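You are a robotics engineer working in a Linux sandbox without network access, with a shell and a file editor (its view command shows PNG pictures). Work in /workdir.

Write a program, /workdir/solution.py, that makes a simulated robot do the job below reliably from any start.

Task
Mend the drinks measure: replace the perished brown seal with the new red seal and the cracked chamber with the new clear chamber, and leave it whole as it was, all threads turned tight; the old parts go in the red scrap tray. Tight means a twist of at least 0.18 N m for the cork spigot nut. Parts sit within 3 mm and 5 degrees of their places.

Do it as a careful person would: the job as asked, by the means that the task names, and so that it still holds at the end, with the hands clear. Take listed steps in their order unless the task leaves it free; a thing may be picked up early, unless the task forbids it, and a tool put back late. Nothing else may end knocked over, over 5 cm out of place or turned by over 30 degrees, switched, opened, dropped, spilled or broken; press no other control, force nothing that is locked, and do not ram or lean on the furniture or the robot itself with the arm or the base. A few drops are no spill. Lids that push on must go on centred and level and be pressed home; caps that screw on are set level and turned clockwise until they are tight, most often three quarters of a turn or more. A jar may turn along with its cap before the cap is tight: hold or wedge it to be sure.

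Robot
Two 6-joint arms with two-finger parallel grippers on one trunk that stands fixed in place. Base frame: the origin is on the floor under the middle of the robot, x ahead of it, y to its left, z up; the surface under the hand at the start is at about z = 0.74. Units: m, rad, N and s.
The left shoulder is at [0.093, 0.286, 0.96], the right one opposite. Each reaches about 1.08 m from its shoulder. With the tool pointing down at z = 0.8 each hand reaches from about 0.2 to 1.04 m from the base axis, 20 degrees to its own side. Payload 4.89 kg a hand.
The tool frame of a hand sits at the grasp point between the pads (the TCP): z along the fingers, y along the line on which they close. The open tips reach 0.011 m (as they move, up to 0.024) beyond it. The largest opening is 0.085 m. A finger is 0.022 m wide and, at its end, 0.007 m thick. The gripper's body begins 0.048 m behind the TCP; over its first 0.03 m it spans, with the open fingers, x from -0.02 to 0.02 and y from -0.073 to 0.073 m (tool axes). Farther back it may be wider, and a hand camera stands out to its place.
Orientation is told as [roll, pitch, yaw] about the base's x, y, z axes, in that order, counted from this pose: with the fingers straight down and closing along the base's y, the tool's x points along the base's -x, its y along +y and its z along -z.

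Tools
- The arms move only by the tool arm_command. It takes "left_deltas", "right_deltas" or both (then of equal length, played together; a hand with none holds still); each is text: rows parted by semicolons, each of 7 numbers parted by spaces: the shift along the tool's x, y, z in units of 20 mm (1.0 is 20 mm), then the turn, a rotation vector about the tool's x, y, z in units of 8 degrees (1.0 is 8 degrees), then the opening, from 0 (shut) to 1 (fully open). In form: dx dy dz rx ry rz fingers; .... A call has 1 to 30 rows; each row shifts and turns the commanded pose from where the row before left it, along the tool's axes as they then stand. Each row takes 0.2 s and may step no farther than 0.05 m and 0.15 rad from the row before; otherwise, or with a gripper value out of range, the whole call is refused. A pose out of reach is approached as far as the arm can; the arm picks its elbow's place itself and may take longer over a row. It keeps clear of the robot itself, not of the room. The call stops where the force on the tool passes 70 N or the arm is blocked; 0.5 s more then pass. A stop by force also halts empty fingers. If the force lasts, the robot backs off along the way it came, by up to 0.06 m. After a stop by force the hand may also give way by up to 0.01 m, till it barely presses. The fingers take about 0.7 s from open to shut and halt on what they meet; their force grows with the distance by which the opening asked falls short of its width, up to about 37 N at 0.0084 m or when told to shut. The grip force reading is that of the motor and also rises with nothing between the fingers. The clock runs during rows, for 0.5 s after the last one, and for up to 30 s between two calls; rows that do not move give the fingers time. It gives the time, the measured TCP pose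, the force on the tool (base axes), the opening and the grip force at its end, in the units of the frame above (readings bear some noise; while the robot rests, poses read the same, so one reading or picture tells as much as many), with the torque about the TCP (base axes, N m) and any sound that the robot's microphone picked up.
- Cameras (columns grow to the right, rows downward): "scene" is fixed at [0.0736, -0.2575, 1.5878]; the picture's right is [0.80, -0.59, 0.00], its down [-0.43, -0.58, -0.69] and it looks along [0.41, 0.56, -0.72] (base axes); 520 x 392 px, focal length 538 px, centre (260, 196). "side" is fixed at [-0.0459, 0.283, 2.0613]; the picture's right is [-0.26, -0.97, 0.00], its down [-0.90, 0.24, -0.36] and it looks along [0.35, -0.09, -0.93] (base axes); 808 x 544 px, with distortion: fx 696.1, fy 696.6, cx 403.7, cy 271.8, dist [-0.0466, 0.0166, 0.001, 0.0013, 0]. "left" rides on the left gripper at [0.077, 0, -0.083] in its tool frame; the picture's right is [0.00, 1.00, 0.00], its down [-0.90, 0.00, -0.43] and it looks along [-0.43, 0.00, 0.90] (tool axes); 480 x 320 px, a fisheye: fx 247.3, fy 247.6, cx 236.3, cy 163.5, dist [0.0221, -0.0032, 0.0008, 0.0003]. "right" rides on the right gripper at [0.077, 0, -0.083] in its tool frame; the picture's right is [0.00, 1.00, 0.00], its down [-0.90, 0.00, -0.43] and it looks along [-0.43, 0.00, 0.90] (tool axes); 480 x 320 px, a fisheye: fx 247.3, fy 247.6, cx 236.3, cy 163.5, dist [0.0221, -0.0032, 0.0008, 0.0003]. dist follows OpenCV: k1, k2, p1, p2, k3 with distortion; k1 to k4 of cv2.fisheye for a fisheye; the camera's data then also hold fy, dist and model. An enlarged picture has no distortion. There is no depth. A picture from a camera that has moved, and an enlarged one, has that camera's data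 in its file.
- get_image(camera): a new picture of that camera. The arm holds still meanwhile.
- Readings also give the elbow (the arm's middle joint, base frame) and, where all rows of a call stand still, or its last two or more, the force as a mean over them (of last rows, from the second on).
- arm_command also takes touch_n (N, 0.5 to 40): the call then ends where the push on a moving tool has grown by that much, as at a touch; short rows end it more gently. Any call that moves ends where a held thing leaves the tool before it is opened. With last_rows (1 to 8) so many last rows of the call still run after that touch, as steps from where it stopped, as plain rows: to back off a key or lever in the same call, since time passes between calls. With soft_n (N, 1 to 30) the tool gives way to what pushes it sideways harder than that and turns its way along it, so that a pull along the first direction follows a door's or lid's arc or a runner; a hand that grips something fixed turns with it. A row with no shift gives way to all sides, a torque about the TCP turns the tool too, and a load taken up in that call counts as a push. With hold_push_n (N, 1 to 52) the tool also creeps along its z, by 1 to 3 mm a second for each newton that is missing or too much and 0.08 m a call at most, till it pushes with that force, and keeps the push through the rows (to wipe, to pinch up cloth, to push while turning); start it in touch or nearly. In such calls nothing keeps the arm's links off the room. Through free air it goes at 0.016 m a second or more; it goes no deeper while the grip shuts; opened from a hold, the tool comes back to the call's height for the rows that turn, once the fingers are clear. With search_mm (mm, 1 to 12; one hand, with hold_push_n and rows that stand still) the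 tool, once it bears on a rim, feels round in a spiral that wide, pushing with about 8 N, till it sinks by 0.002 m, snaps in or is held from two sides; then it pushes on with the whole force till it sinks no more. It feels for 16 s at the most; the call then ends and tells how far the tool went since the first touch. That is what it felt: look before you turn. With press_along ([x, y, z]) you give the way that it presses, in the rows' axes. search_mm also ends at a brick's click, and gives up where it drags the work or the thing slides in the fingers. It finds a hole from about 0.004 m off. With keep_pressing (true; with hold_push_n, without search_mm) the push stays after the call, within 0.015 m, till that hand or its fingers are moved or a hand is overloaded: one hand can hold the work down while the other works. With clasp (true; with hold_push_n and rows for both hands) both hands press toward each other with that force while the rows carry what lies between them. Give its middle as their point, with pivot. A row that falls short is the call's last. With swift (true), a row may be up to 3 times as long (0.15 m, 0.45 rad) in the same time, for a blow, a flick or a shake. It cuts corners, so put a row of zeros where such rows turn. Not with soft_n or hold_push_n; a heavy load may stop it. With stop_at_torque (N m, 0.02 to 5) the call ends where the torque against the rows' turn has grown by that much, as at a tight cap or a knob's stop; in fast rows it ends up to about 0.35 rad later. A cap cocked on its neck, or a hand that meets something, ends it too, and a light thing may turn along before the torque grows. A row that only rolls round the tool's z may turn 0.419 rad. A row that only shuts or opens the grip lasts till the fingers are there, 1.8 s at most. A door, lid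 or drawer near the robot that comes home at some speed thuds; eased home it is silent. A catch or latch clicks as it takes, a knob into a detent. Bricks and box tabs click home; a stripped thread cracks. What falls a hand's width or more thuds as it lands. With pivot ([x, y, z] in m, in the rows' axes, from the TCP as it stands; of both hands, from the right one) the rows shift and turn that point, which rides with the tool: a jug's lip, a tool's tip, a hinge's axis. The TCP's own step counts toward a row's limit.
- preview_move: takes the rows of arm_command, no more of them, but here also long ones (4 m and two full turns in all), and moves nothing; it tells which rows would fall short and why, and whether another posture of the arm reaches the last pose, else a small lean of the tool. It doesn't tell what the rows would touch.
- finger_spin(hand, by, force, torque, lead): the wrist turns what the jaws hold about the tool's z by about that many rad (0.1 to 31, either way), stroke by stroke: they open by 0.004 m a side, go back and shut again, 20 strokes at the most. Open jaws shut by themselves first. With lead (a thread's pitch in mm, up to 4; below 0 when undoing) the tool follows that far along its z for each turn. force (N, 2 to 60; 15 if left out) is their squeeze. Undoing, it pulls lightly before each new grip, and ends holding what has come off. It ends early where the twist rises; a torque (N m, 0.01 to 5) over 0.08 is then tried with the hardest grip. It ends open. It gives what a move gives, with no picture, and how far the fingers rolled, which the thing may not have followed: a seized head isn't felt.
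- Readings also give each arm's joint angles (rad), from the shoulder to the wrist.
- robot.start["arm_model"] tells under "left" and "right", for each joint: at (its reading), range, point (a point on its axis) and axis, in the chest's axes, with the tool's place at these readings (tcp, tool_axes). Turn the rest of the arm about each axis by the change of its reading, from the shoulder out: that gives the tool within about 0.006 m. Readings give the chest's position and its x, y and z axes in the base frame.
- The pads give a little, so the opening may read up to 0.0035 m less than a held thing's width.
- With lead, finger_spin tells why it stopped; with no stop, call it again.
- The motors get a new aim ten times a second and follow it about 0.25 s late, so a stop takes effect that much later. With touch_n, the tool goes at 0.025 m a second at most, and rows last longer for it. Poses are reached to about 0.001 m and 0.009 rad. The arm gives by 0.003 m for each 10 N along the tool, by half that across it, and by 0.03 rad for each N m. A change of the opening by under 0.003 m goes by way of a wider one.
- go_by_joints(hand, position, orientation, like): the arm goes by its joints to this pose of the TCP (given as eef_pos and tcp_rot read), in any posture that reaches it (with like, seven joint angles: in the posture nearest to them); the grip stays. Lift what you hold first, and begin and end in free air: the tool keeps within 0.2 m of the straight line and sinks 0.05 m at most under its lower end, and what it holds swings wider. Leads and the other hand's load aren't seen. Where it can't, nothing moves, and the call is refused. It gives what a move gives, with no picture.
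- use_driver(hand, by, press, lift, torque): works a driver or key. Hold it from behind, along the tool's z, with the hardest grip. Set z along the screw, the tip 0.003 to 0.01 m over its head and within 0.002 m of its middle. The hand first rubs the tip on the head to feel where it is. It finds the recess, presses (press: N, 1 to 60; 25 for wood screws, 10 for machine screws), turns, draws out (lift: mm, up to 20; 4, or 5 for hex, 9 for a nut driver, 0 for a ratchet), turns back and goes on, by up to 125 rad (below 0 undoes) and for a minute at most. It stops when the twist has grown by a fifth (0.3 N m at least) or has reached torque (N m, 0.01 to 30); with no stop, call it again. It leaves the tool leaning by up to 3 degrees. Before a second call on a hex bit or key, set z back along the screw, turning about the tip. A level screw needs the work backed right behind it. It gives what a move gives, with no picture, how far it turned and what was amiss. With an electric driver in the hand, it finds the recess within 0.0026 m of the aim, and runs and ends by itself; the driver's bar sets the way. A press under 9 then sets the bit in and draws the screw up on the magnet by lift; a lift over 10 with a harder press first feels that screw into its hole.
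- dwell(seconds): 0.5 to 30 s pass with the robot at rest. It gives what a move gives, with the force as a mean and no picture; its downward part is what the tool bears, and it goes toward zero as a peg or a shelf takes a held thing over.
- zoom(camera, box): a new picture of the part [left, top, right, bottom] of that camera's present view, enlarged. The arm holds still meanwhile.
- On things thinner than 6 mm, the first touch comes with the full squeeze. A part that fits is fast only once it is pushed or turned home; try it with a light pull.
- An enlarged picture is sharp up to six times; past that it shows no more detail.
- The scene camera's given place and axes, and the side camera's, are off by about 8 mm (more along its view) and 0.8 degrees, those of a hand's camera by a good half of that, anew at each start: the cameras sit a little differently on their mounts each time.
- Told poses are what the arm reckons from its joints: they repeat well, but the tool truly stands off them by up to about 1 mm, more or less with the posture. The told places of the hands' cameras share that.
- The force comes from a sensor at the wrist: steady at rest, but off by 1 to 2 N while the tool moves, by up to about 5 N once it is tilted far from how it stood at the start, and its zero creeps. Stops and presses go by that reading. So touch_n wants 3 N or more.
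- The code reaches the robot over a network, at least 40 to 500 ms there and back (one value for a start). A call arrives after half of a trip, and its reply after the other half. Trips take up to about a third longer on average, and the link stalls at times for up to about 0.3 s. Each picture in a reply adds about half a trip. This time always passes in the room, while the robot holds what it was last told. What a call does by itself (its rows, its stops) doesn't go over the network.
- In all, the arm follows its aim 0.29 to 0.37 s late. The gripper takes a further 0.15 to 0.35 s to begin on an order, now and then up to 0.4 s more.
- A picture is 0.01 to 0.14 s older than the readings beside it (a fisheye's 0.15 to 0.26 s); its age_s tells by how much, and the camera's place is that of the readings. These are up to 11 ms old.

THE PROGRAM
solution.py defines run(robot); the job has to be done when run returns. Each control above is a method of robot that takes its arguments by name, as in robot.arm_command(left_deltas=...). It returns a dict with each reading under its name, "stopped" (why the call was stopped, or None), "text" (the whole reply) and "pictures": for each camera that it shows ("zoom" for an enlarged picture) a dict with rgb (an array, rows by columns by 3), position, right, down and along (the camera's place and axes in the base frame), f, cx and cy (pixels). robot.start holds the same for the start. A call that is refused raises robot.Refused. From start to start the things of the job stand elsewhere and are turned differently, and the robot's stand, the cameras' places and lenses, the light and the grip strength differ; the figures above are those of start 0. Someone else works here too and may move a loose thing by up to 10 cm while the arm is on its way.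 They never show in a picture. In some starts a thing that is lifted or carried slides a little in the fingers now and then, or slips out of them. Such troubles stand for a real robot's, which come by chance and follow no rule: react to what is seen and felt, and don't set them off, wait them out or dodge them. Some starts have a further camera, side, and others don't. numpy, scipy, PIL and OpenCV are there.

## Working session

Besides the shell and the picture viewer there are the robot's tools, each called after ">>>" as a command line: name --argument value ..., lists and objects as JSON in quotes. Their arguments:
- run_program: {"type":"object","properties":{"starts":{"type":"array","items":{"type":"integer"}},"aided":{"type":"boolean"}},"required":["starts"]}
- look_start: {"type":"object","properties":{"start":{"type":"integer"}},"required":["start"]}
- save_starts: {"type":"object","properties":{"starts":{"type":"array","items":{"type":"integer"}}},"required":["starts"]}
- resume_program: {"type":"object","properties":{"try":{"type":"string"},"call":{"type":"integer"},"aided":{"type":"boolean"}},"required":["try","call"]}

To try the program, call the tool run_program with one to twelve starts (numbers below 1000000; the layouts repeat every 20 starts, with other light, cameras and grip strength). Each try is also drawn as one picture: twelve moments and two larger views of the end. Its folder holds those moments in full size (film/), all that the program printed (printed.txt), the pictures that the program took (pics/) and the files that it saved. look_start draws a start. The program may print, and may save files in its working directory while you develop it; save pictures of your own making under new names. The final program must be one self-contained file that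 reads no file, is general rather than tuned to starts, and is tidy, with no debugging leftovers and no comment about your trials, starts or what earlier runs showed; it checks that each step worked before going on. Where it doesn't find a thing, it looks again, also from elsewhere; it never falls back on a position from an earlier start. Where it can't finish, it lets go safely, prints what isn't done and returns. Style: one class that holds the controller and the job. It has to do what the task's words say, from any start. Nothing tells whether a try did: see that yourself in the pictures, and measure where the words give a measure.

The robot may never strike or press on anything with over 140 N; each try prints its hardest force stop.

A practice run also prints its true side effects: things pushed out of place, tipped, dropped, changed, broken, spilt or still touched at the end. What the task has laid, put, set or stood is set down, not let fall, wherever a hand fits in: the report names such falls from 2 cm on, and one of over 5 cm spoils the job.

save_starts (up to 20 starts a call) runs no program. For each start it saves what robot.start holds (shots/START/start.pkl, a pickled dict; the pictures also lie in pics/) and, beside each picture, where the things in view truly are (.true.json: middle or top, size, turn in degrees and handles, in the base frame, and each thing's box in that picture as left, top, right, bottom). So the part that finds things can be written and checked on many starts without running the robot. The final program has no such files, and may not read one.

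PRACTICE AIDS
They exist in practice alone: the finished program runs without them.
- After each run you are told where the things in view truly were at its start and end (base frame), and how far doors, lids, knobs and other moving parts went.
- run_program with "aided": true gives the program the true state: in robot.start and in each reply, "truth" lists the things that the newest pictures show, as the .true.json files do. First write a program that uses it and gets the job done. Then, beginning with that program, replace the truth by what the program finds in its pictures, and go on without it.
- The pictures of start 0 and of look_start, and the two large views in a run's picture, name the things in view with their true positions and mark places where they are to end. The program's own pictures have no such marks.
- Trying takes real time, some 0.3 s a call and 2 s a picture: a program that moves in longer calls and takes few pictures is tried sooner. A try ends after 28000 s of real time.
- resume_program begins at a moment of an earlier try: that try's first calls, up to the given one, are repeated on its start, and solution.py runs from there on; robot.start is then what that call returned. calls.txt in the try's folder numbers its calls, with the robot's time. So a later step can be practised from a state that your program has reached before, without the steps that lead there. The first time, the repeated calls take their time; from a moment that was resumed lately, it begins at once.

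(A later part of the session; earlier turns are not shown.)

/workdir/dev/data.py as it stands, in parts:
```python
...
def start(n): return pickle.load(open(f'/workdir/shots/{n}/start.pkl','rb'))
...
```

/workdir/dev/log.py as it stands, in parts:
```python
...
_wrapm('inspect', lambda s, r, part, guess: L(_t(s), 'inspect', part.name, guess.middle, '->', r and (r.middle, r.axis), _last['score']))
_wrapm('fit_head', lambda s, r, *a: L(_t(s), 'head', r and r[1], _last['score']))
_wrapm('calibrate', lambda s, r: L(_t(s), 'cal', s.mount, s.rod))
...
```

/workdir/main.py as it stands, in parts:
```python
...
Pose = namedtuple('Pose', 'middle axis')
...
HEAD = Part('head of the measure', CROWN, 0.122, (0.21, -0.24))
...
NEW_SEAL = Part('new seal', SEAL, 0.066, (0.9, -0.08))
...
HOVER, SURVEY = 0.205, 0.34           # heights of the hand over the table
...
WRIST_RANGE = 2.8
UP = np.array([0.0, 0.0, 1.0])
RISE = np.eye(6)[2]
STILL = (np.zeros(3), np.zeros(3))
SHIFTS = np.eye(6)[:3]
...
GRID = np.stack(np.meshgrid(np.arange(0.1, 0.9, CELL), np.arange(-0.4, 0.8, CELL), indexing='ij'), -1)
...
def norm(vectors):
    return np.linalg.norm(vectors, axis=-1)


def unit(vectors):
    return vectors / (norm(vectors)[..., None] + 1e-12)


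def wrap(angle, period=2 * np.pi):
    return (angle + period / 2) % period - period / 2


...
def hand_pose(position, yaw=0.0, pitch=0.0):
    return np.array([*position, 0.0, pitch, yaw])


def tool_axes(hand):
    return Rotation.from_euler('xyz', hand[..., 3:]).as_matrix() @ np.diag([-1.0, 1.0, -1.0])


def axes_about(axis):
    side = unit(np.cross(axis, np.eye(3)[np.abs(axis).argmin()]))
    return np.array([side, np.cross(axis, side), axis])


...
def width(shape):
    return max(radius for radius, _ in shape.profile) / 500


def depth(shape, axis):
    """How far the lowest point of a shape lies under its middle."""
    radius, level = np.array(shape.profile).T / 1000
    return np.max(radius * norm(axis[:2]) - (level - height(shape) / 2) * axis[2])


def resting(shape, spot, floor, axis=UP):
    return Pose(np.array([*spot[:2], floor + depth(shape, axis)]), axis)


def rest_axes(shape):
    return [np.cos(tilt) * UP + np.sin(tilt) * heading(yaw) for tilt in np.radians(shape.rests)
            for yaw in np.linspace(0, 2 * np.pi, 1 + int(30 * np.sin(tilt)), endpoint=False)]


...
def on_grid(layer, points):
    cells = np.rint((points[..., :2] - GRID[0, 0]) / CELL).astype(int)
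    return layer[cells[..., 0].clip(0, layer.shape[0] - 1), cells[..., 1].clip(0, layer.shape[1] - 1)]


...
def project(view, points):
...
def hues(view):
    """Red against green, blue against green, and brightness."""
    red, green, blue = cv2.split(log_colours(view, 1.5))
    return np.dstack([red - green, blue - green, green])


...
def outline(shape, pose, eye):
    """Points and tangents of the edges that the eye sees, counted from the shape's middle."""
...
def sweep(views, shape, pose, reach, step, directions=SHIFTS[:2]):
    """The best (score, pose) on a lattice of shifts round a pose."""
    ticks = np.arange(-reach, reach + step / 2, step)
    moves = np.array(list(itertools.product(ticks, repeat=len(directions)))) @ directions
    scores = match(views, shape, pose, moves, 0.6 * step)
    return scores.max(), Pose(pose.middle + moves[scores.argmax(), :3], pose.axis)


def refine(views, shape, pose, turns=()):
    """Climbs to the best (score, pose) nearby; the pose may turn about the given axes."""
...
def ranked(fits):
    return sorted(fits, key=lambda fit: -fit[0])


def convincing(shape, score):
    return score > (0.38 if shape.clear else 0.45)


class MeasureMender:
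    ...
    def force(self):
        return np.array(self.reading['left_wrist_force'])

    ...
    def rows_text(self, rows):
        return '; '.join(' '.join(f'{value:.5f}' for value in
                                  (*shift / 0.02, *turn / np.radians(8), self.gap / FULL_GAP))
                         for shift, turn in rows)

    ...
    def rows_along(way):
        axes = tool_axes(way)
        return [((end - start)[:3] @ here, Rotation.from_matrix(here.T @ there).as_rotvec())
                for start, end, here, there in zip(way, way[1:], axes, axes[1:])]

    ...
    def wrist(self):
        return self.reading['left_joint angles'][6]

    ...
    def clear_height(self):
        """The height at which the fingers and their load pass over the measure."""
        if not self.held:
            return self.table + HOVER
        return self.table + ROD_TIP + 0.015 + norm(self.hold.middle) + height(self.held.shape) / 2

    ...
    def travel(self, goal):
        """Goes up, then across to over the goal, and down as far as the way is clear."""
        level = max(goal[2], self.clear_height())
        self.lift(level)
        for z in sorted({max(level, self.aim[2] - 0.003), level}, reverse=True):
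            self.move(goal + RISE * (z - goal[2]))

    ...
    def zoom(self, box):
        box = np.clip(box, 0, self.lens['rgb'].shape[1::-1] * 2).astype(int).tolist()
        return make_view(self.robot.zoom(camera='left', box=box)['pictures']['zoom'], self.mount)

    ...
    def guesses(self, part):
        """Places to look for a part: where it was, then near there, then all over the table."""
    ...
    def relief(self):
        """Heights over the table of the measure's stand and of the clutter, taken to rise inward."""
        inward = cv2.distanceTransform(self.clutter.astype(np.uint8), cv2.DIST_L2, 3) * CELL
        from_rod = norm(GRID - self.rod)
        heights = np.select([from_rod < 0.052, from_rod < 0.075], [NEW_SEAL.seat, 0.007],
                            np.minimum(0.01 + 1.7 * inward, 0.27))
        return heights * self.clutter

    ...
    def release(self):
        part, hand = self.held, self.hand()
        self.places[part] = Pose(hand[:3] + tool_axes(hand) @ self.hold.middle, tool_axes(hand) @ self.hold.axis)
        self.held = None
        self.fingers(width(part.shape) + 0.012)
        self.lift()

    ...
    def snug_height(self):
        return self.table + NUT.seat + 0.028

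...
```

```bash
cd /workdir; head -26 runs/012_start7/printed.txt
```

```text
go   cam-cmd [-0.7 -0.5 -0.  -2.1 -0.7 -0.2] told-cam [0.7 0.8 0.1 2.1 0.7 0.2] 480 2.6
dwell cam-cmd [-0.7 -0.4 -0.  -1.9 -0.7 -0.3] told-cam [0.8 0.8 0.2 1.9 0.7 0.3] 480 2.1
dwell cam-cmd [-0.6 -0.4 -0.  -1.9 -0.7 -0.3] told-cam [0.7 0.8 0.2 1.9 0.7 0.3] 480 1.4
[  0.   0. -30.] cam-cmd [-0.2 -0.6 -0.3 -2.1 -0.5 -0.5] told-cam [ 0.6  1.  -0.1  2.1  0.5  0.5] 480 1.9
[ 0.  0. -3.] cam-cmd [-0.  -0.5 -0.5 -1.9 -1.1 -0. ] told-cam [0.5 0.8 0.  1.9 1.1 0. ] 480 1.3
[ 0.  0. -3.] cam-cmd [-0.2 -0.4 -0.4 -2.1 -0.8 -0.3] told-cam [ 0.9  0.8 -0.2  2.1  0.8  0.3] 480 1.4
[ 0.  0. -3.] cam-cmd [-0.1 -0.4 -0.4 -2.  -0.9 -0.2] told-cam [ 0.6  0.6 -0.1  2.   0.9  0.2] 480 2.0
[0.3 0.  0. ] cam-cmd [-0.4 -0.4 -0.5 -2.  -0.8 -0.2] told-cam [0.6 0.6 0.  2.  0.8 0.2] 480 1.7
[0.3 0.  0. ] cam-cmd [-0.7 -0.4 -0.4 -2.  -0.8 -0.1] told-cam [ 0.6  0.6 -0.1  2.   0.8  0.1] 480 1.8
[0.3 0.  0. ] cam-cmd [ 0.4 -0.6 -0.5 -1.8 -1.  -0.2] told-cam [0.6 0.7 0.1 1.8 1.  0.2] 480 2.2
[-0.3  0.   0. ] cam-cmd [ 0.7 -0.6 -0.5 -1.8 -0.9 -0.2] told-cam [0.6 0.7 0.1 1.8 0.9 0.2] 480 1.6
[-0.3  0.   0. ] cam-cmd [-0.4 -0.6 -0.4 -2.1 -0.8  0.2] told-cam [ 0.7  0.9 -0.2  2.1  0.8 -0.2] 480 1.6
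[-0.3  0.   0. ] cam-cmd [-0.1 -0.6 -0.3 -2.2 -0.8  0.2] told-cam [ 0.7  0.9 -0.3  2.2  0.8 -0.2] 480 2.1
[0.  0.3 0. ] cam-cmd [-0.1 -0.9 -0.3 -2.1 -0.8  0.2] told-cam [ 0.7  0.9 -0.3  2.1  0.8 -0.2] 480 1.8
[0.  0.3 0. ] cam-cmd [-0.1 -1.2 -0.3 -2.2 -0.8  0.2] told-cam [ 0.7  0.9 -0.3  2.2  0.8 -0.2] 480 1.5
[0.  0.3 0. ] cam-cmd [-0.1 -1.5 -0.3 -2.1 -0.8  0.2] told-cam [ 0.7  0.9 -0.3  2.1  0.8 -0.2] 480 2.4
[ 0.  -0.3  0. ] cam-cmd [-0.1 -1.2 -0.3 -2.2 -0.8  0.2] told-cam [ 0.7  0.9 -0.3  2.2  0.8 -0.2] 480 1.8
[ 0.  -0.3  0. ] cam-cmd [-0.1 -0.9 -0.3 -2.1 -0.8  0.2] told-cam [ 0.7  0.9 -0.3  2.1  0.8 -0.2] 480 1.6
[ 0.  -0.3  0. ] cam-cmd [-0.1 -0.6 -0.3 -2.2 -0.8  0.2] told-cam [ 0.7  0.9 -0.3  2.2  0.8 -0.2] 480 2.2
[  0.   0. -30.] cam-cmd [ 0.3 -0.6  0.2 -2.3 -1.   0.1] told-cam [ 0.8  0.8  0.2  2.3  1.  -0.1] 480 1.9
[ 0.  0. 50.] cam-cmd [-0.3 -0.9 -0.5 -2.2 -0.7  0.2] told-cam [ 0.3  1.3 -0.1  2.2  0.7 -0.2] 480 1.7
[   0. -100.    0.] cam-cmd [-0.4 -0.6 -0.3 -1.9 -0.5 -0.3] told-cam [0.7 0.6 0.4 1.9 0.5 0.3] 480 2.4
[  0.   0. -30.] cam-cmd [-0.  -0.6 -0.5 -1.9 -0.7  0. ] told-cam [ 0.7  0.7  0.1  1.9  0.7 -0. ] 480 1.5
[  0. 100.  30.] cam-cmd [-0.1 -0.6 -0.4 -2.1 -0.9 -0.1] told-cam [0.8 0.9 0.2 2.1 0.9 0.1] 480 2.0
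[  0.   0. -30.] cam-cmd [-0.3 -0.3 -0.5 -2.4 -1.   0.1] told-cam [ 0.8  0.8  0.3  2.4  1.  -0.1] 480 2.6
{'stopped': None, 'text': 'every row is in reach', 'every row is in reach': ''}
```

```bash
cd /workdir; cat > dev/ed.py <<'E'
import re
class Ed:
    def __init__(s,f='/workdir/main.py'): s.f=f; s.t=open(f).read()
    def r(s,a,b):
        assert s.t.count(a)==1,(s.t.count(a),a); s.t=s.t.replace(a,b)
    def fn(s,name,new):
        m=list(re.finditer(r'^( *)(?:@staticmethod\n *)?def '+name+r'\(.*\n(?:\n*\1 +\S.*\n)*',s.t,re.M))
        m=[x for x in m if len(x.group(1))<=4]
        assert len(m)==1 or name=='run',(name,len(m)); m=m[0]
        new=new.strip('\n')
        s.t=s.t[:m.start()]+(new+'\n' if new else '')+s.t[m.end()+(0 if new else 1):]
    def save(s): open(s.f,'w').write(s.t)
E
python - <<'E'
import sys; sys.path.insert(0,'dev')
from ed import Ed
e=Ed()
e.fn('make_view','''
def make_view(picture, hand, mount):
    """A picture with its camera's place, from the hand pose and the mount (place, turn in tool axes)."""
    axes = tool_axes(hand)
    return dict(picture, hand=hand, eye=hand[:3] + axes @ mount[:3],
                axes=(axes @ Rotation.from_rotvec(mount[3:]).as_matrix()).T, fields={})
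''')
e.r('''        self.lens_hand = self.aim.copy()
        self.mount = np.zeros(6)
''','''        axes = tool_axes(self.aim)
        turn = Rotation.from_matrix(axes.T @ np.transpose([self.lens[key] for key in ('right', 'down', 'along')]))
        self.mount = np.r_[(self.lens['position'] - self.aim[:3]) @ axes, turn.as_rotvec()]
''')
e.fn('zoom','')
e.fn('look','''
    def look(self, point, half):
        """An enlarged view of what lies within half of a point."""
        lens, frame = make_view(self.lens, self.hand(), self.mount), np.array(self.lens['rgb'].shape[1::-1])
        size = lens['f'] * half / norm(point - lens['eye'])
        pixel = np.clip(project(lens, point), 10, frame - 10)
        box = np.clip([pixel - size, pixel + size], 0, frame).astype(int).ravel().tolist()
        return make_view(self.robot.zoom(camera='left', box=box)['pictures']['zoom'], self.hand(), self.mount)
''')
e.r('''            errors = [mount[:2] / 0.005, mount[2:] / 0.01, [scale / 0.01]]
            for view, seen in sightings:
                view = make_view(view, mount)
                error = view['axes'] @ (middle - view['eye']) - seen * (1 + scale)
                errors.append((error - 0.8 * unit(seen) * (error @ unit(seen))) / 0.0003)
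''','''            errors = [(mount - self.mount) / 0.008, [scale / 0.005]]
            for view, seen in sightings:
                view = make_view(view, view['hand'], mount)
                error = view['axes'] @ (middle - view['eye']) - seen * (1 + scale)
                errors.append((error - 0.7 * unit(seen) * (error @ unit(seen))) / 0.0003)
''')
e.r("        self.mount[:3] += make_view(self.lens, np.zeros(6))['axes'] @ UP * error\n","        self.mount[2] -= error\n")
e.r("views = [make_view(view, self.mount) for view in views]","views = [make_view(view, view['hand'], self.mount) for view in views]")
e.r("WRIST_RANGE = 2.8\n","WRIST_RANGE = 2.8\nSTIFFNESS = np.array([6700, 6700, 3300])  # N/m\n")
e.fn('send','''
    def send(self, rows, **options):
        """Plays rows and tells why they were stopped, if they were."""
        self.reading = self.robot.arm_command(left_deltas=self.rows_text(rows), **options)
        stop = self.reading['stopped']
        if stop:
            self.aim = self.hand() - np.r_[self.force() / STIFFNESS, 0, 0, 0]
        if self.held and not self.gap:
            if 'left the tool' in (stop or '') or self.reading['left_finger_gap'] < width(self.held.shape) / 4:
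                self.places[self.held] = resting(self.held.shape, self.aim, self.table)
                self.held = None
                raise RuntimeError('it slipped out of the fingers')
        return stop
''')
e.fn('hand','''
    def hand(self):
        """The measured hand pose, its yaw counted on as far as the wrist is wound."""
        hand = np.r_[self.reading['left_eef_pos'], self.reading['left_tcp_rot']]
        wound = self.wrist() - self.reading['left_joint angles'][0]
        hand[5] = wound + wrap(hand[5] - wound)
        return hand
''')
e.r("        self.aim = np.r_[self.reading['left_eef_pos'], self.reading['left_tcp_rot']]\n","        self.aim = self.hand()\n")
e.fn('move','''
    def move(self, goal, step=0.04, trim=0.3, touch=None):
        """Goes straight to a hand pose and tells whether a touch ended the move.

        The share trim of the error that is left is made good in the next move.
        """
        change = goal - self.aim
        count = 1 + int(max(norm(change[:3]) / step, norm(change[3:]) / 0.14))
        way = np.linspace(self.aim, goal, count + 1)
        for first in range(0, count, 28):
            leg = way[first:first + 29]
            self.aim = leg[-1]
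            rest = [STILL] * 2 * (first + 28 >= count)
            stop = self.send(self.rows_along(leg) + rest, **({'touch_n': touch} if touch else {}))
            if stop and 'as was asked' in stop:
                return True
            if stop:
                raise RuntimeError(f'the arm was stopped ({stop})')
        error = self.hand() - goal
        if norm(error[:3]) > 0.008 or norm(error[3:]) > 0.06:
            self.aim = self.hand()
            raise RuntimeError('the arm fell short')
        self.aim = goal + trim * error
        return False
''')
e.fn('twist','''
    def twist(self, angle, lead=0.0, **options):
        """Rolls the tool clockwise, following a thread; tells whether it was stopped."""
        count, advance = 1 + int(abs(angle) / 0.41), lead * angle / (2 * np.pi)
        self.aim = self.aim - [0, 0, advance, 0, 0, angle]
        return bool(self.send([(UP * advance / count, UP * angle / count)] * count, **options))
''')
e.r("        return 'short' not in reply['text']\n","        return 'fall short' not in reply['text']\n")
e.fn('lift','''
    def lift(self, level=0.0):
        """Rises clear of the measure, feeling its way while a part may still be on the rod."""
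        goal = self.aim + RISE * (max(level, self.clear_height()) - self.aim[2])
        if goal[2] > self.aim[2] + 0.002:
            wary = self.held and norm(self.aim[:2] - self.rod) < 0.03
            if self.move(goal, step=0.005, trim=0, touch=15) if wary else self.move(goal):
                self.release()
                raise RuntimeError('it caught on something while rising')
''')
e.r("((0.006, 0.8), (0.003, 0.8), (0.0, 0.5))","((0.008, 0.6), (0.004, 0.5), (0.0, 0.3))")
e.fn('candidates','''
    def candidates(self, part, views, axes):
        """The likeliest poses of a part in wide views, the best first."""
        shape, fits = part.shape, []
        floor = self.table + (part.seat if part is HEAD else 0.002)
        spots = GRID[10::20, 10::20].reshape(-1, 2)
        if part is not HEAD:
            spots = spots[on_grid(self.relief(), spots) < 0.12]
        for view in views:
            pixels = project(view, np.c_[spots, np.full(len(spots), floor)])
            for spot in spots[((pixels > 0) & (pixels < view['rgb'].shape[1::-1])).all(1)]:
                fits += [(*sweep([view], shape, resting(shape, spot, floor, axis), 0.024, 0.003), view)
                         for axis in axes]
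            if part is not HEAD:
                for axis in (UP, -UP):
                    over_rod = resting(shape, self.rod, self.table + 0.105, axis)
                    fits.append((*sweep([view], shape, over_rod, 0.042, 0.003, SHIFTS[2:]), view))
        distinct = []
        for _, pose, view in ranked(fits)[:400]:
            if len(distinct) < 8 and all(norm(pose.middle - other.middle) > 0.02 for _, other in distinct):
                if self.plausible(part, view, pose):
                    distinct.append(refine([view], shape, pose, shifts=SHIFTS[:2]))
        return [pose for _, pose in ranked(distinct)]
''')
e.r("def refine(views, shape, pose, turns=()):","def refine(views, shape, pose, turns=(), shifts=SHIFTS):")
e.r("np.vstack([SHIFTS, *[np.r_","np.vstack([shifts, *[np.r_")
e.fn('plausible','''
    def plausible(self, part, view, pose):
        """Whether there is room for the part in this pose, and the colour there is the part's."""
        bottom = pose.middle[2] - depth(part.shape, pose.axis) - self.table
        if part is not HEAD:
            if bottom < (NEW_SEAL.seat if norm(pose.middle[:2] - self.rod) < 0.025 else 0) - 0.004:
                return False
            for other, place in self.places.items():
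                if other != part and norm((pose.middle - place.middle)[:2]) < 0.025:
                    if bottom < place.middle[2] + depth(other.shape, -place.axis) - self.table - 0.01:
                        return False
        if part.tint is None:
            return True
        corners = project(view, pose.middle + outline(part.shape, pose, view['eye'])[0]).astype(np.int32)
        inside = cv2.fillConvexPoly(np.zeros(view['rgb'].shape[:2], np.uint8), cv2.convexHull(corners), 1) > 0
        misses = norm((hues(view)[inside] - self.table_hue)[:, :2] - part.tint)
        return np.sum(misses < 0.06 + 0.25 * norm(part.tint)) > 0.12 * inside.sum()

    def view_from_over(self, pose, swing=0.0):
        """A close view of a place, with the camera on the side that the measure does not hide."""
        to_rod = self.rod - pose.middle[:2]
        facing = np.clip(np.arctan2(to_rod[1], to_rod[0]), -1.3, 1.3) * (0.02 < norm(to_rod) < 0.11)
        level = self.table + max(HOVER, on_grid(self.relief(), pose.middle) + 0.08)
        self.travel(hand_pose([*pose.middle[:2], level], facing + swing))
        return self.look(pose.middle, 0.06)

    def confirm(self, part, pose, view):
        """The pose made exact if the view shows the part just about there, or None."""
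        score, seen = refine([view], part.shape, sweep([view], part.shape, pose, 0.003, 0.001)[1])
        if convincing(part.shape, score) and norm(seen.middle - pose.middle) < 0.0045:
            return refine([view], part.shape, Pose(np.r_[seen.middle[:2], pose.middle[2]], pose.axis),
                          shifts=SHIFTS[:2])[1] if self.plausible(part, view, seen) else None
        return None
''')
e.fn('inspect','''
    def inspect(self, part, guess):
        """Looks closely from two sides; gives the part's pose, or None if it is not there."""
        shape, views = part.shape, [self.view_from_over(guess, swing) for swing in (-0.5, 0.5)]
        floor = guess.middle[2] - depth(shape, guess.axis)
        rough = ranked(sweep(views, shape, resting(shape, guess.middle, floor, axis), 0.021, 0.003)
                       for axis in rest_axes(shape))
        level_ones = [pose for _, pose in rough if abs(pose.axis[2]) > 0.999]
        fits = [refine(views, shape, pose) for pose in level_ones]
        for pose in level_ones + [pose for _, pose in rough[:3]]:
            score, pose = refine(views, shape, pose, axes_about(pose.axis)[:2])
            fits.append((score - 0.03, pose))
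        for score, pose in ranked(fits):
            if convincing(shape, score) and self.plausible(part, views[0], pose):
                return Pose(pose.middle, -pose.axis) if shape.clear and pose.axis[2] < 0 else pose
        return None
''')
e.fn('find','''
    def find(self, part):
        last = self.places.get(part)
        pose = last and self.confirm(part, last, self.view_from_over(last))
        pose = pose or next(filter(None, (self.inspect(part, guess) for guess in self.guesses(part))), None)
        if pose is None:
            raise LookupError(f'the {part.name} is nowhere to be seen')
        self.places[part] = pose
        return pose
''')
e.r('''        score, seen = refine([self.look(pose.middle, 0.048)], shape, pose)
        if not convincing(shape, score + 0.05) or norm(seen.middle - pose.middle) > 0.004:
            raise''','''        if not self.confirm(part, pose, self.look(pose.middle, 0.048)):
            raise''')
e.r("        self.move(goal + RISE * 0.06)\n","        self.move(goal + RISE * 0.04)\n")
e.r("2 * WRIST_RANGE - 1.5 * (self.aim[2] < self.snug_height())","2 * WRIST_RANGE")
e.fn('snug_height','')
e.save()
E
sed -i "s/^_wrapm('fit_head'/_wrapm('confirm', lambda s, r, part, guess, v: L(_t(s), 'confirm', part.name, guess.middle, '->', r and ((r.middle - guess.middle) * 1e3).round(1), _last['score']))\n&/" dev/log.py
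cat main.py dev/log.py > solution.py; python -c "import solution" && rm log.txt
```

```text
(no output)
```

>>> run_program --starts '[7,0,13,18]'

```text
start 7: the program ran to its end; ended at 1225 s after 694 calls; force stops 0; side effects: none; picture: runs/013_start7/film.png
truly, at the start (base frame, m): new red seal middle [0.519, 0.075, 0.747], turned -148.0 degrees; new clear chamber middle [0.371, 0.293, 0.764], turned -65.0 degrees; chrome chamber top middle [0.502, 0.26, 0.863], turned -90.0 degrees; cork spigot nut middle [0.502, 0.26, 0.891], turned -90.0 degrees; perished brown seal middle [0.502, 0.26, 0.813], turned -90.0 degrees; cracked chamber middle [0.502, 0.26, 0.838], turned -90.0 degrees; red scrap tray top [0.523, 0.45, 0.744], turned -83.0 degrees; black thumb nut middle [0.452, 0.0, 0.747], turned -90.0 degrees; blue trolley deck middle [0.557, -0.08, 0.752], turned -93.0 degrees; black thumb nut middle [0.452, -0.052, 0.747], turned -90.0 degrees; yellow cup peg middle [0.352, -0.013, 0.774], turned -90.0 degrees; red scrap tray middle [0.523, 0.45, 0.752], turned -83.0 degrees; yellow cup peg middle [0.352, -0.045, 0.774], turned -90.0 degrees; measure leaflet middle [0.791, 0.229, 0.873], turned -102.0 degrees; black thumb nut middle [0.452, -0.104, 0.747], turned -90.0 degrees; yellow cup peg middle [0.352, -0.077, 0.774], turned -90.0 degrees
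truly, at the end (base frame, m): new red seal middle [0.502, 0.26, 0.813], turned -170.0 degrees; new clear chamber middle [0.502, 0.26, 0.838], turned -66.0 degrees; chrome chamber top middle [0.502, 0.26, 0.863], turned -91.0 degrees; cork spigot nut middle [0.502, 0.26, 0.891], turned -22.0 degrees; perished brown seal middle [0.493, 0.446, 0.751], turned -82.0 degrees; cracked chamber middle [0.553, 0.455, 0.768], turned -82.0 degrees; red scrap tray top [0.523, 0.45, 0.744], turned -83.0 degrees; red scrap tray middle [0.523, 0.45, 0.752], turned -83.0 degrees; trolley leaflet middle [0.766, -0.295, 0.873], turned -90.0 degrees; black axle plate middle [0.472, -0.295, 0.768], turned -90.0 degrees; black thumb nut middle [0.452, -0.156, 0.747], turned -90.0 degrees; blue trolley deck middle [0.557, -0.08, 0.752], turned -93.0 degrees; black thumb nut middle [0.452, -0.104, 0.747], turned -90.0 degrees; cork cup pad middle [0.352, -0.17, 0.748], turned -90.0 degrees; black thumb nut middle [0.452, -0.052, 0.747], turned -90.0 degrees; yellow cup peg middle [0.352, -0.077, 0.774], turned -90.0 degrees
new seal: it does not go down to its seat
cork spigot nut: it needs a fresh grip
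cork spigot nut: it is not on its seat
The measure is mended.
sim 1224.4 real 2848 cpu 25

start 0: the program ran to its end; ended at 624 s after 362 calls; force stops 0; side effects: none; picture: runs/013_start0/film.png
truly, at the start (base frame, m): new red seal middle [0.527, 0.005, 0.747], turned -154.0 degrees; new clear chamber middle [0.378, 0.145, 0.764], turned -112.0 degrees; chrome chamber top middle [0.452, 0.16, 0.863], turned -90.0 degrees; cork spigot nut middle [0.452, 0.16, 0.891], turned -90.0 degrees; perished brown seal middle [0.452, 0.16, 0.813], turned -90.0 degrees; cracked chamber middle [0.452, 0.16, 0.838], turned -90.0 degrees; red scrap tray top [0.398, 0.372, 0.744], turned -115.0 degrees; red scrap tray middle [0.398, 0.372, 0.752], turned -115.0 degrees; black thumb nut middle [0.402, -0.1, 0.747], turned -90.0 degrees; yellow cup peg middle [0.302, -0.113, 0.774], turned -90.0 degrees
truly, at the end (base frame, m): new red seal middle [0.452, 0.16, 0.813], turned -155.0 degrees; new clear chamber middle [0.452, 0.16, 0.838], turned -112.0 degrees; chrome chamber top middle [0.452, 0.16, 0.863], turned -90.0 degrees; cork spigot nut middle [0.452, 0.16, 0.891], turned 63.0 degrees; perished brown seal middle [0.426, 0.36, 0.751], turned -114.0 degrees; cracked chamber middle [0.371, 0.385, 0.768], turned -114.0 degrees; red scrap tray top [0.398, 0.372, 0.744], turned -115.0 degrees; red scrap tray middle [0.398, 0.372, 0.752], turned -115.0 degrees; trolley leaflet middle [0.716, -0.395, 0.873], turned -90.0 degrees; black axle plate middle [0.422, -0.395, 0.768], turned -90.0 degrees
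The measure is mended.
sim 623.4 real 992 cpu 21

start 13: the program ran to its end; ended at 734 s after 465 calls; force stops 0; side effects: none; picture: runs/013_start13/film.png
truly, at the start (base frame, m): new red seal middle [0.387, 0.188, 0.747], turned 25.0 degrees; new clear chamber middle [0.403, -0.017, 0.764], turned -3.0 degrees; chrome chamber top middle [0.452, 0.16, 0.863], turned -90.0 degrees; cork spigot nut middle [0.452, 0.16, 0.891], turned -90.0 degrees; perished brown seal middle [0.452, 0.16, 0.813], turned -90.0 degrees; cracked chamber middle [0.452, 0.16, 0.838], turned -90.0 degrees; red scrap tray top [0.357, 0.339, 0.744], turned -78.0 degrees; black thumb nut middle [0.402, -0.1, 0.747], turned -90.0 degrees; yellow cup peg middle [0.302, -0.113, 0.774], turned -90.0 degrees; yellow cup peg middle [0.302, -0.145, 0.774], turned -90.0 degrees; black thumb nut middle [0.402, -0.152, 0.747], turned -90.0 degrees
truly, at the end (base frame, m): new red seal middle [0.452, 0.16, 0.813], turned 73.0 degrees; new clear chamber middle [0.452, 0.16, 0.838], turned -4.0 degrees; chrome chamber top middle [0.452, 0.16, 0.863], turned -91.0 degrees; cork spigot nut middle [0.452, 0.16, 0.891], turned 26.0 degrees; perished brown seal middle [0.386, 0.346, 0.751], turned -78.0 degrees; cracked chamber middle [0.326, 0.334, 0.768], turned -78.0 degrees; red scrap tray top [0.357, 0.339, 0.744], turned -78.0 degrees; red scrap tray middle [0.357, 0.339, 0.752], turned -78.0 degrees; black thumb nut middle [0.402, -0.256, 0.747], turned -90.0 degrees; trolley leaflet middle [0.716, -0.395, 0.873], turned -90.0 degrees; black axle plate middle [0.422, -0.395, 0.768], turned -90.0 degrees; blue trolley deck middle [0.507, -0.18, 0.752], turned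 -93.0 degrees; black thumb nut middle [0.402, -0.204, 0.747], turned -90.0 degrees; yellow cup peg middle [0.302, -0.177, 0.774], turned -90.0 degrees; measure leaflet middle [0.722, 0.218, 0.873], turned -79.0 degrees; black thumb nut middle [0.402, -0.152, 0.747], turned -90.0 degrees
new seal: something was in the way
The measure is mended.
sim 734.2 real 1673 cpu 29

start 18: the program ran to its end; ended at 738 s after 475 calls; force stops 0; side effects: none; picture: runs/013_start18/film.png
truly, at the start (base frame, m): new red seal middle [0.354, -0.005, 0.747], turned -65.0 degrees; new clear chamber middle [0.6, 0.195, 0.764], turned -110.0 degrees; chrome chamber top middle [0.502, 0.16, 0.863], turned -90.0 degrees; cork spigot nut middle [0.502, 0.16, 0.891], turned -90.0 degrees; perished brown seal middle [0.502, 0.16, 0.813], turned -90.0 degrees; cracked chamber middle [0.502, 0.16, 0.838], turned -90.0 degrees; red scrap tray top [0.541, 0.33, 0.744], turned -127.0 degrees; yellow cup peg middle [0.352, -0.113, 0.774], turned -90.0 degrees; black thumb nut middle [0.452, -0.1, 0.747], turned -90.0 degrees; yellow cup peg middle [0.352, -0.145, 0.774], turned -90.0 degrees; yellow cup peg middle [0.352, -0.177, 0.774], turned -90.0 degrees; black thumb nut middle [0.452, -0.152, 0.747], turned -90.0 degrees; red scrap tray middle [0.541, 0.33, 0.752], turned -127.0 degrees; small wooden peg block middle [0.352, -0.145, 0.747], turned -90.0 degrees; blue trolley deck middle [0.557, -0.18, 0.752], turned -93.0 degrees; black thumb nut middle [0.452, -0.204, 0.747], turned -90.0 degrees
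truly, at the end (base frame, m): new red seal middle [0.502, 0.16, 0.813], turned -65.0 degrees; new clear chamber middle [0.502, 0.16, 0.838], turned -111.0 degrees; chrome chamber top middle [0.502, 0.16, 0.863], turned -94.0 degrees; cork spigot nut middle [0.502, 0.16, 0.891], turned 31.0 degrees; perished brown seal middle [0.567, 0.313, 0.751], turned -126.0 degrees; cracked chamber middle [0.518, 0.348, 0.768], turned -126.0 degrees; red scrap tray top [0.541, 0.33, 0.744], turned -127.0 degrees; red scrap tray middle [0.541, 0.33, 0.752], turned -127.0 degrees; measure leaflet middle [0.796, 0.259, 0.873], turned -100.0 degrees; black axle plate middle [0.472, -0.395, 0.768], turned -90.0 degrees; black thumb nut middle [0.452, -0.256, 0.747], turned -90.0 degrees; yellow cup peg middle [0.352, -0.177, 0.774], turned -90.0 degrees; black thumb nut middle [0.452, -0.204, 0.747], turned -90.0 degrees; cork cup pad middle [0.352, -0.27, 0.748], turned -90.0 degrees; yellow cup peg middle [0.352, -0.145, 0.774], turned -90.0 degrees; blue trolley deck middle [0.557, -0.18, 0.752], turned -93.0 degrees
The measure is mended.
sim 737.9 real 1671 cpu 22
```

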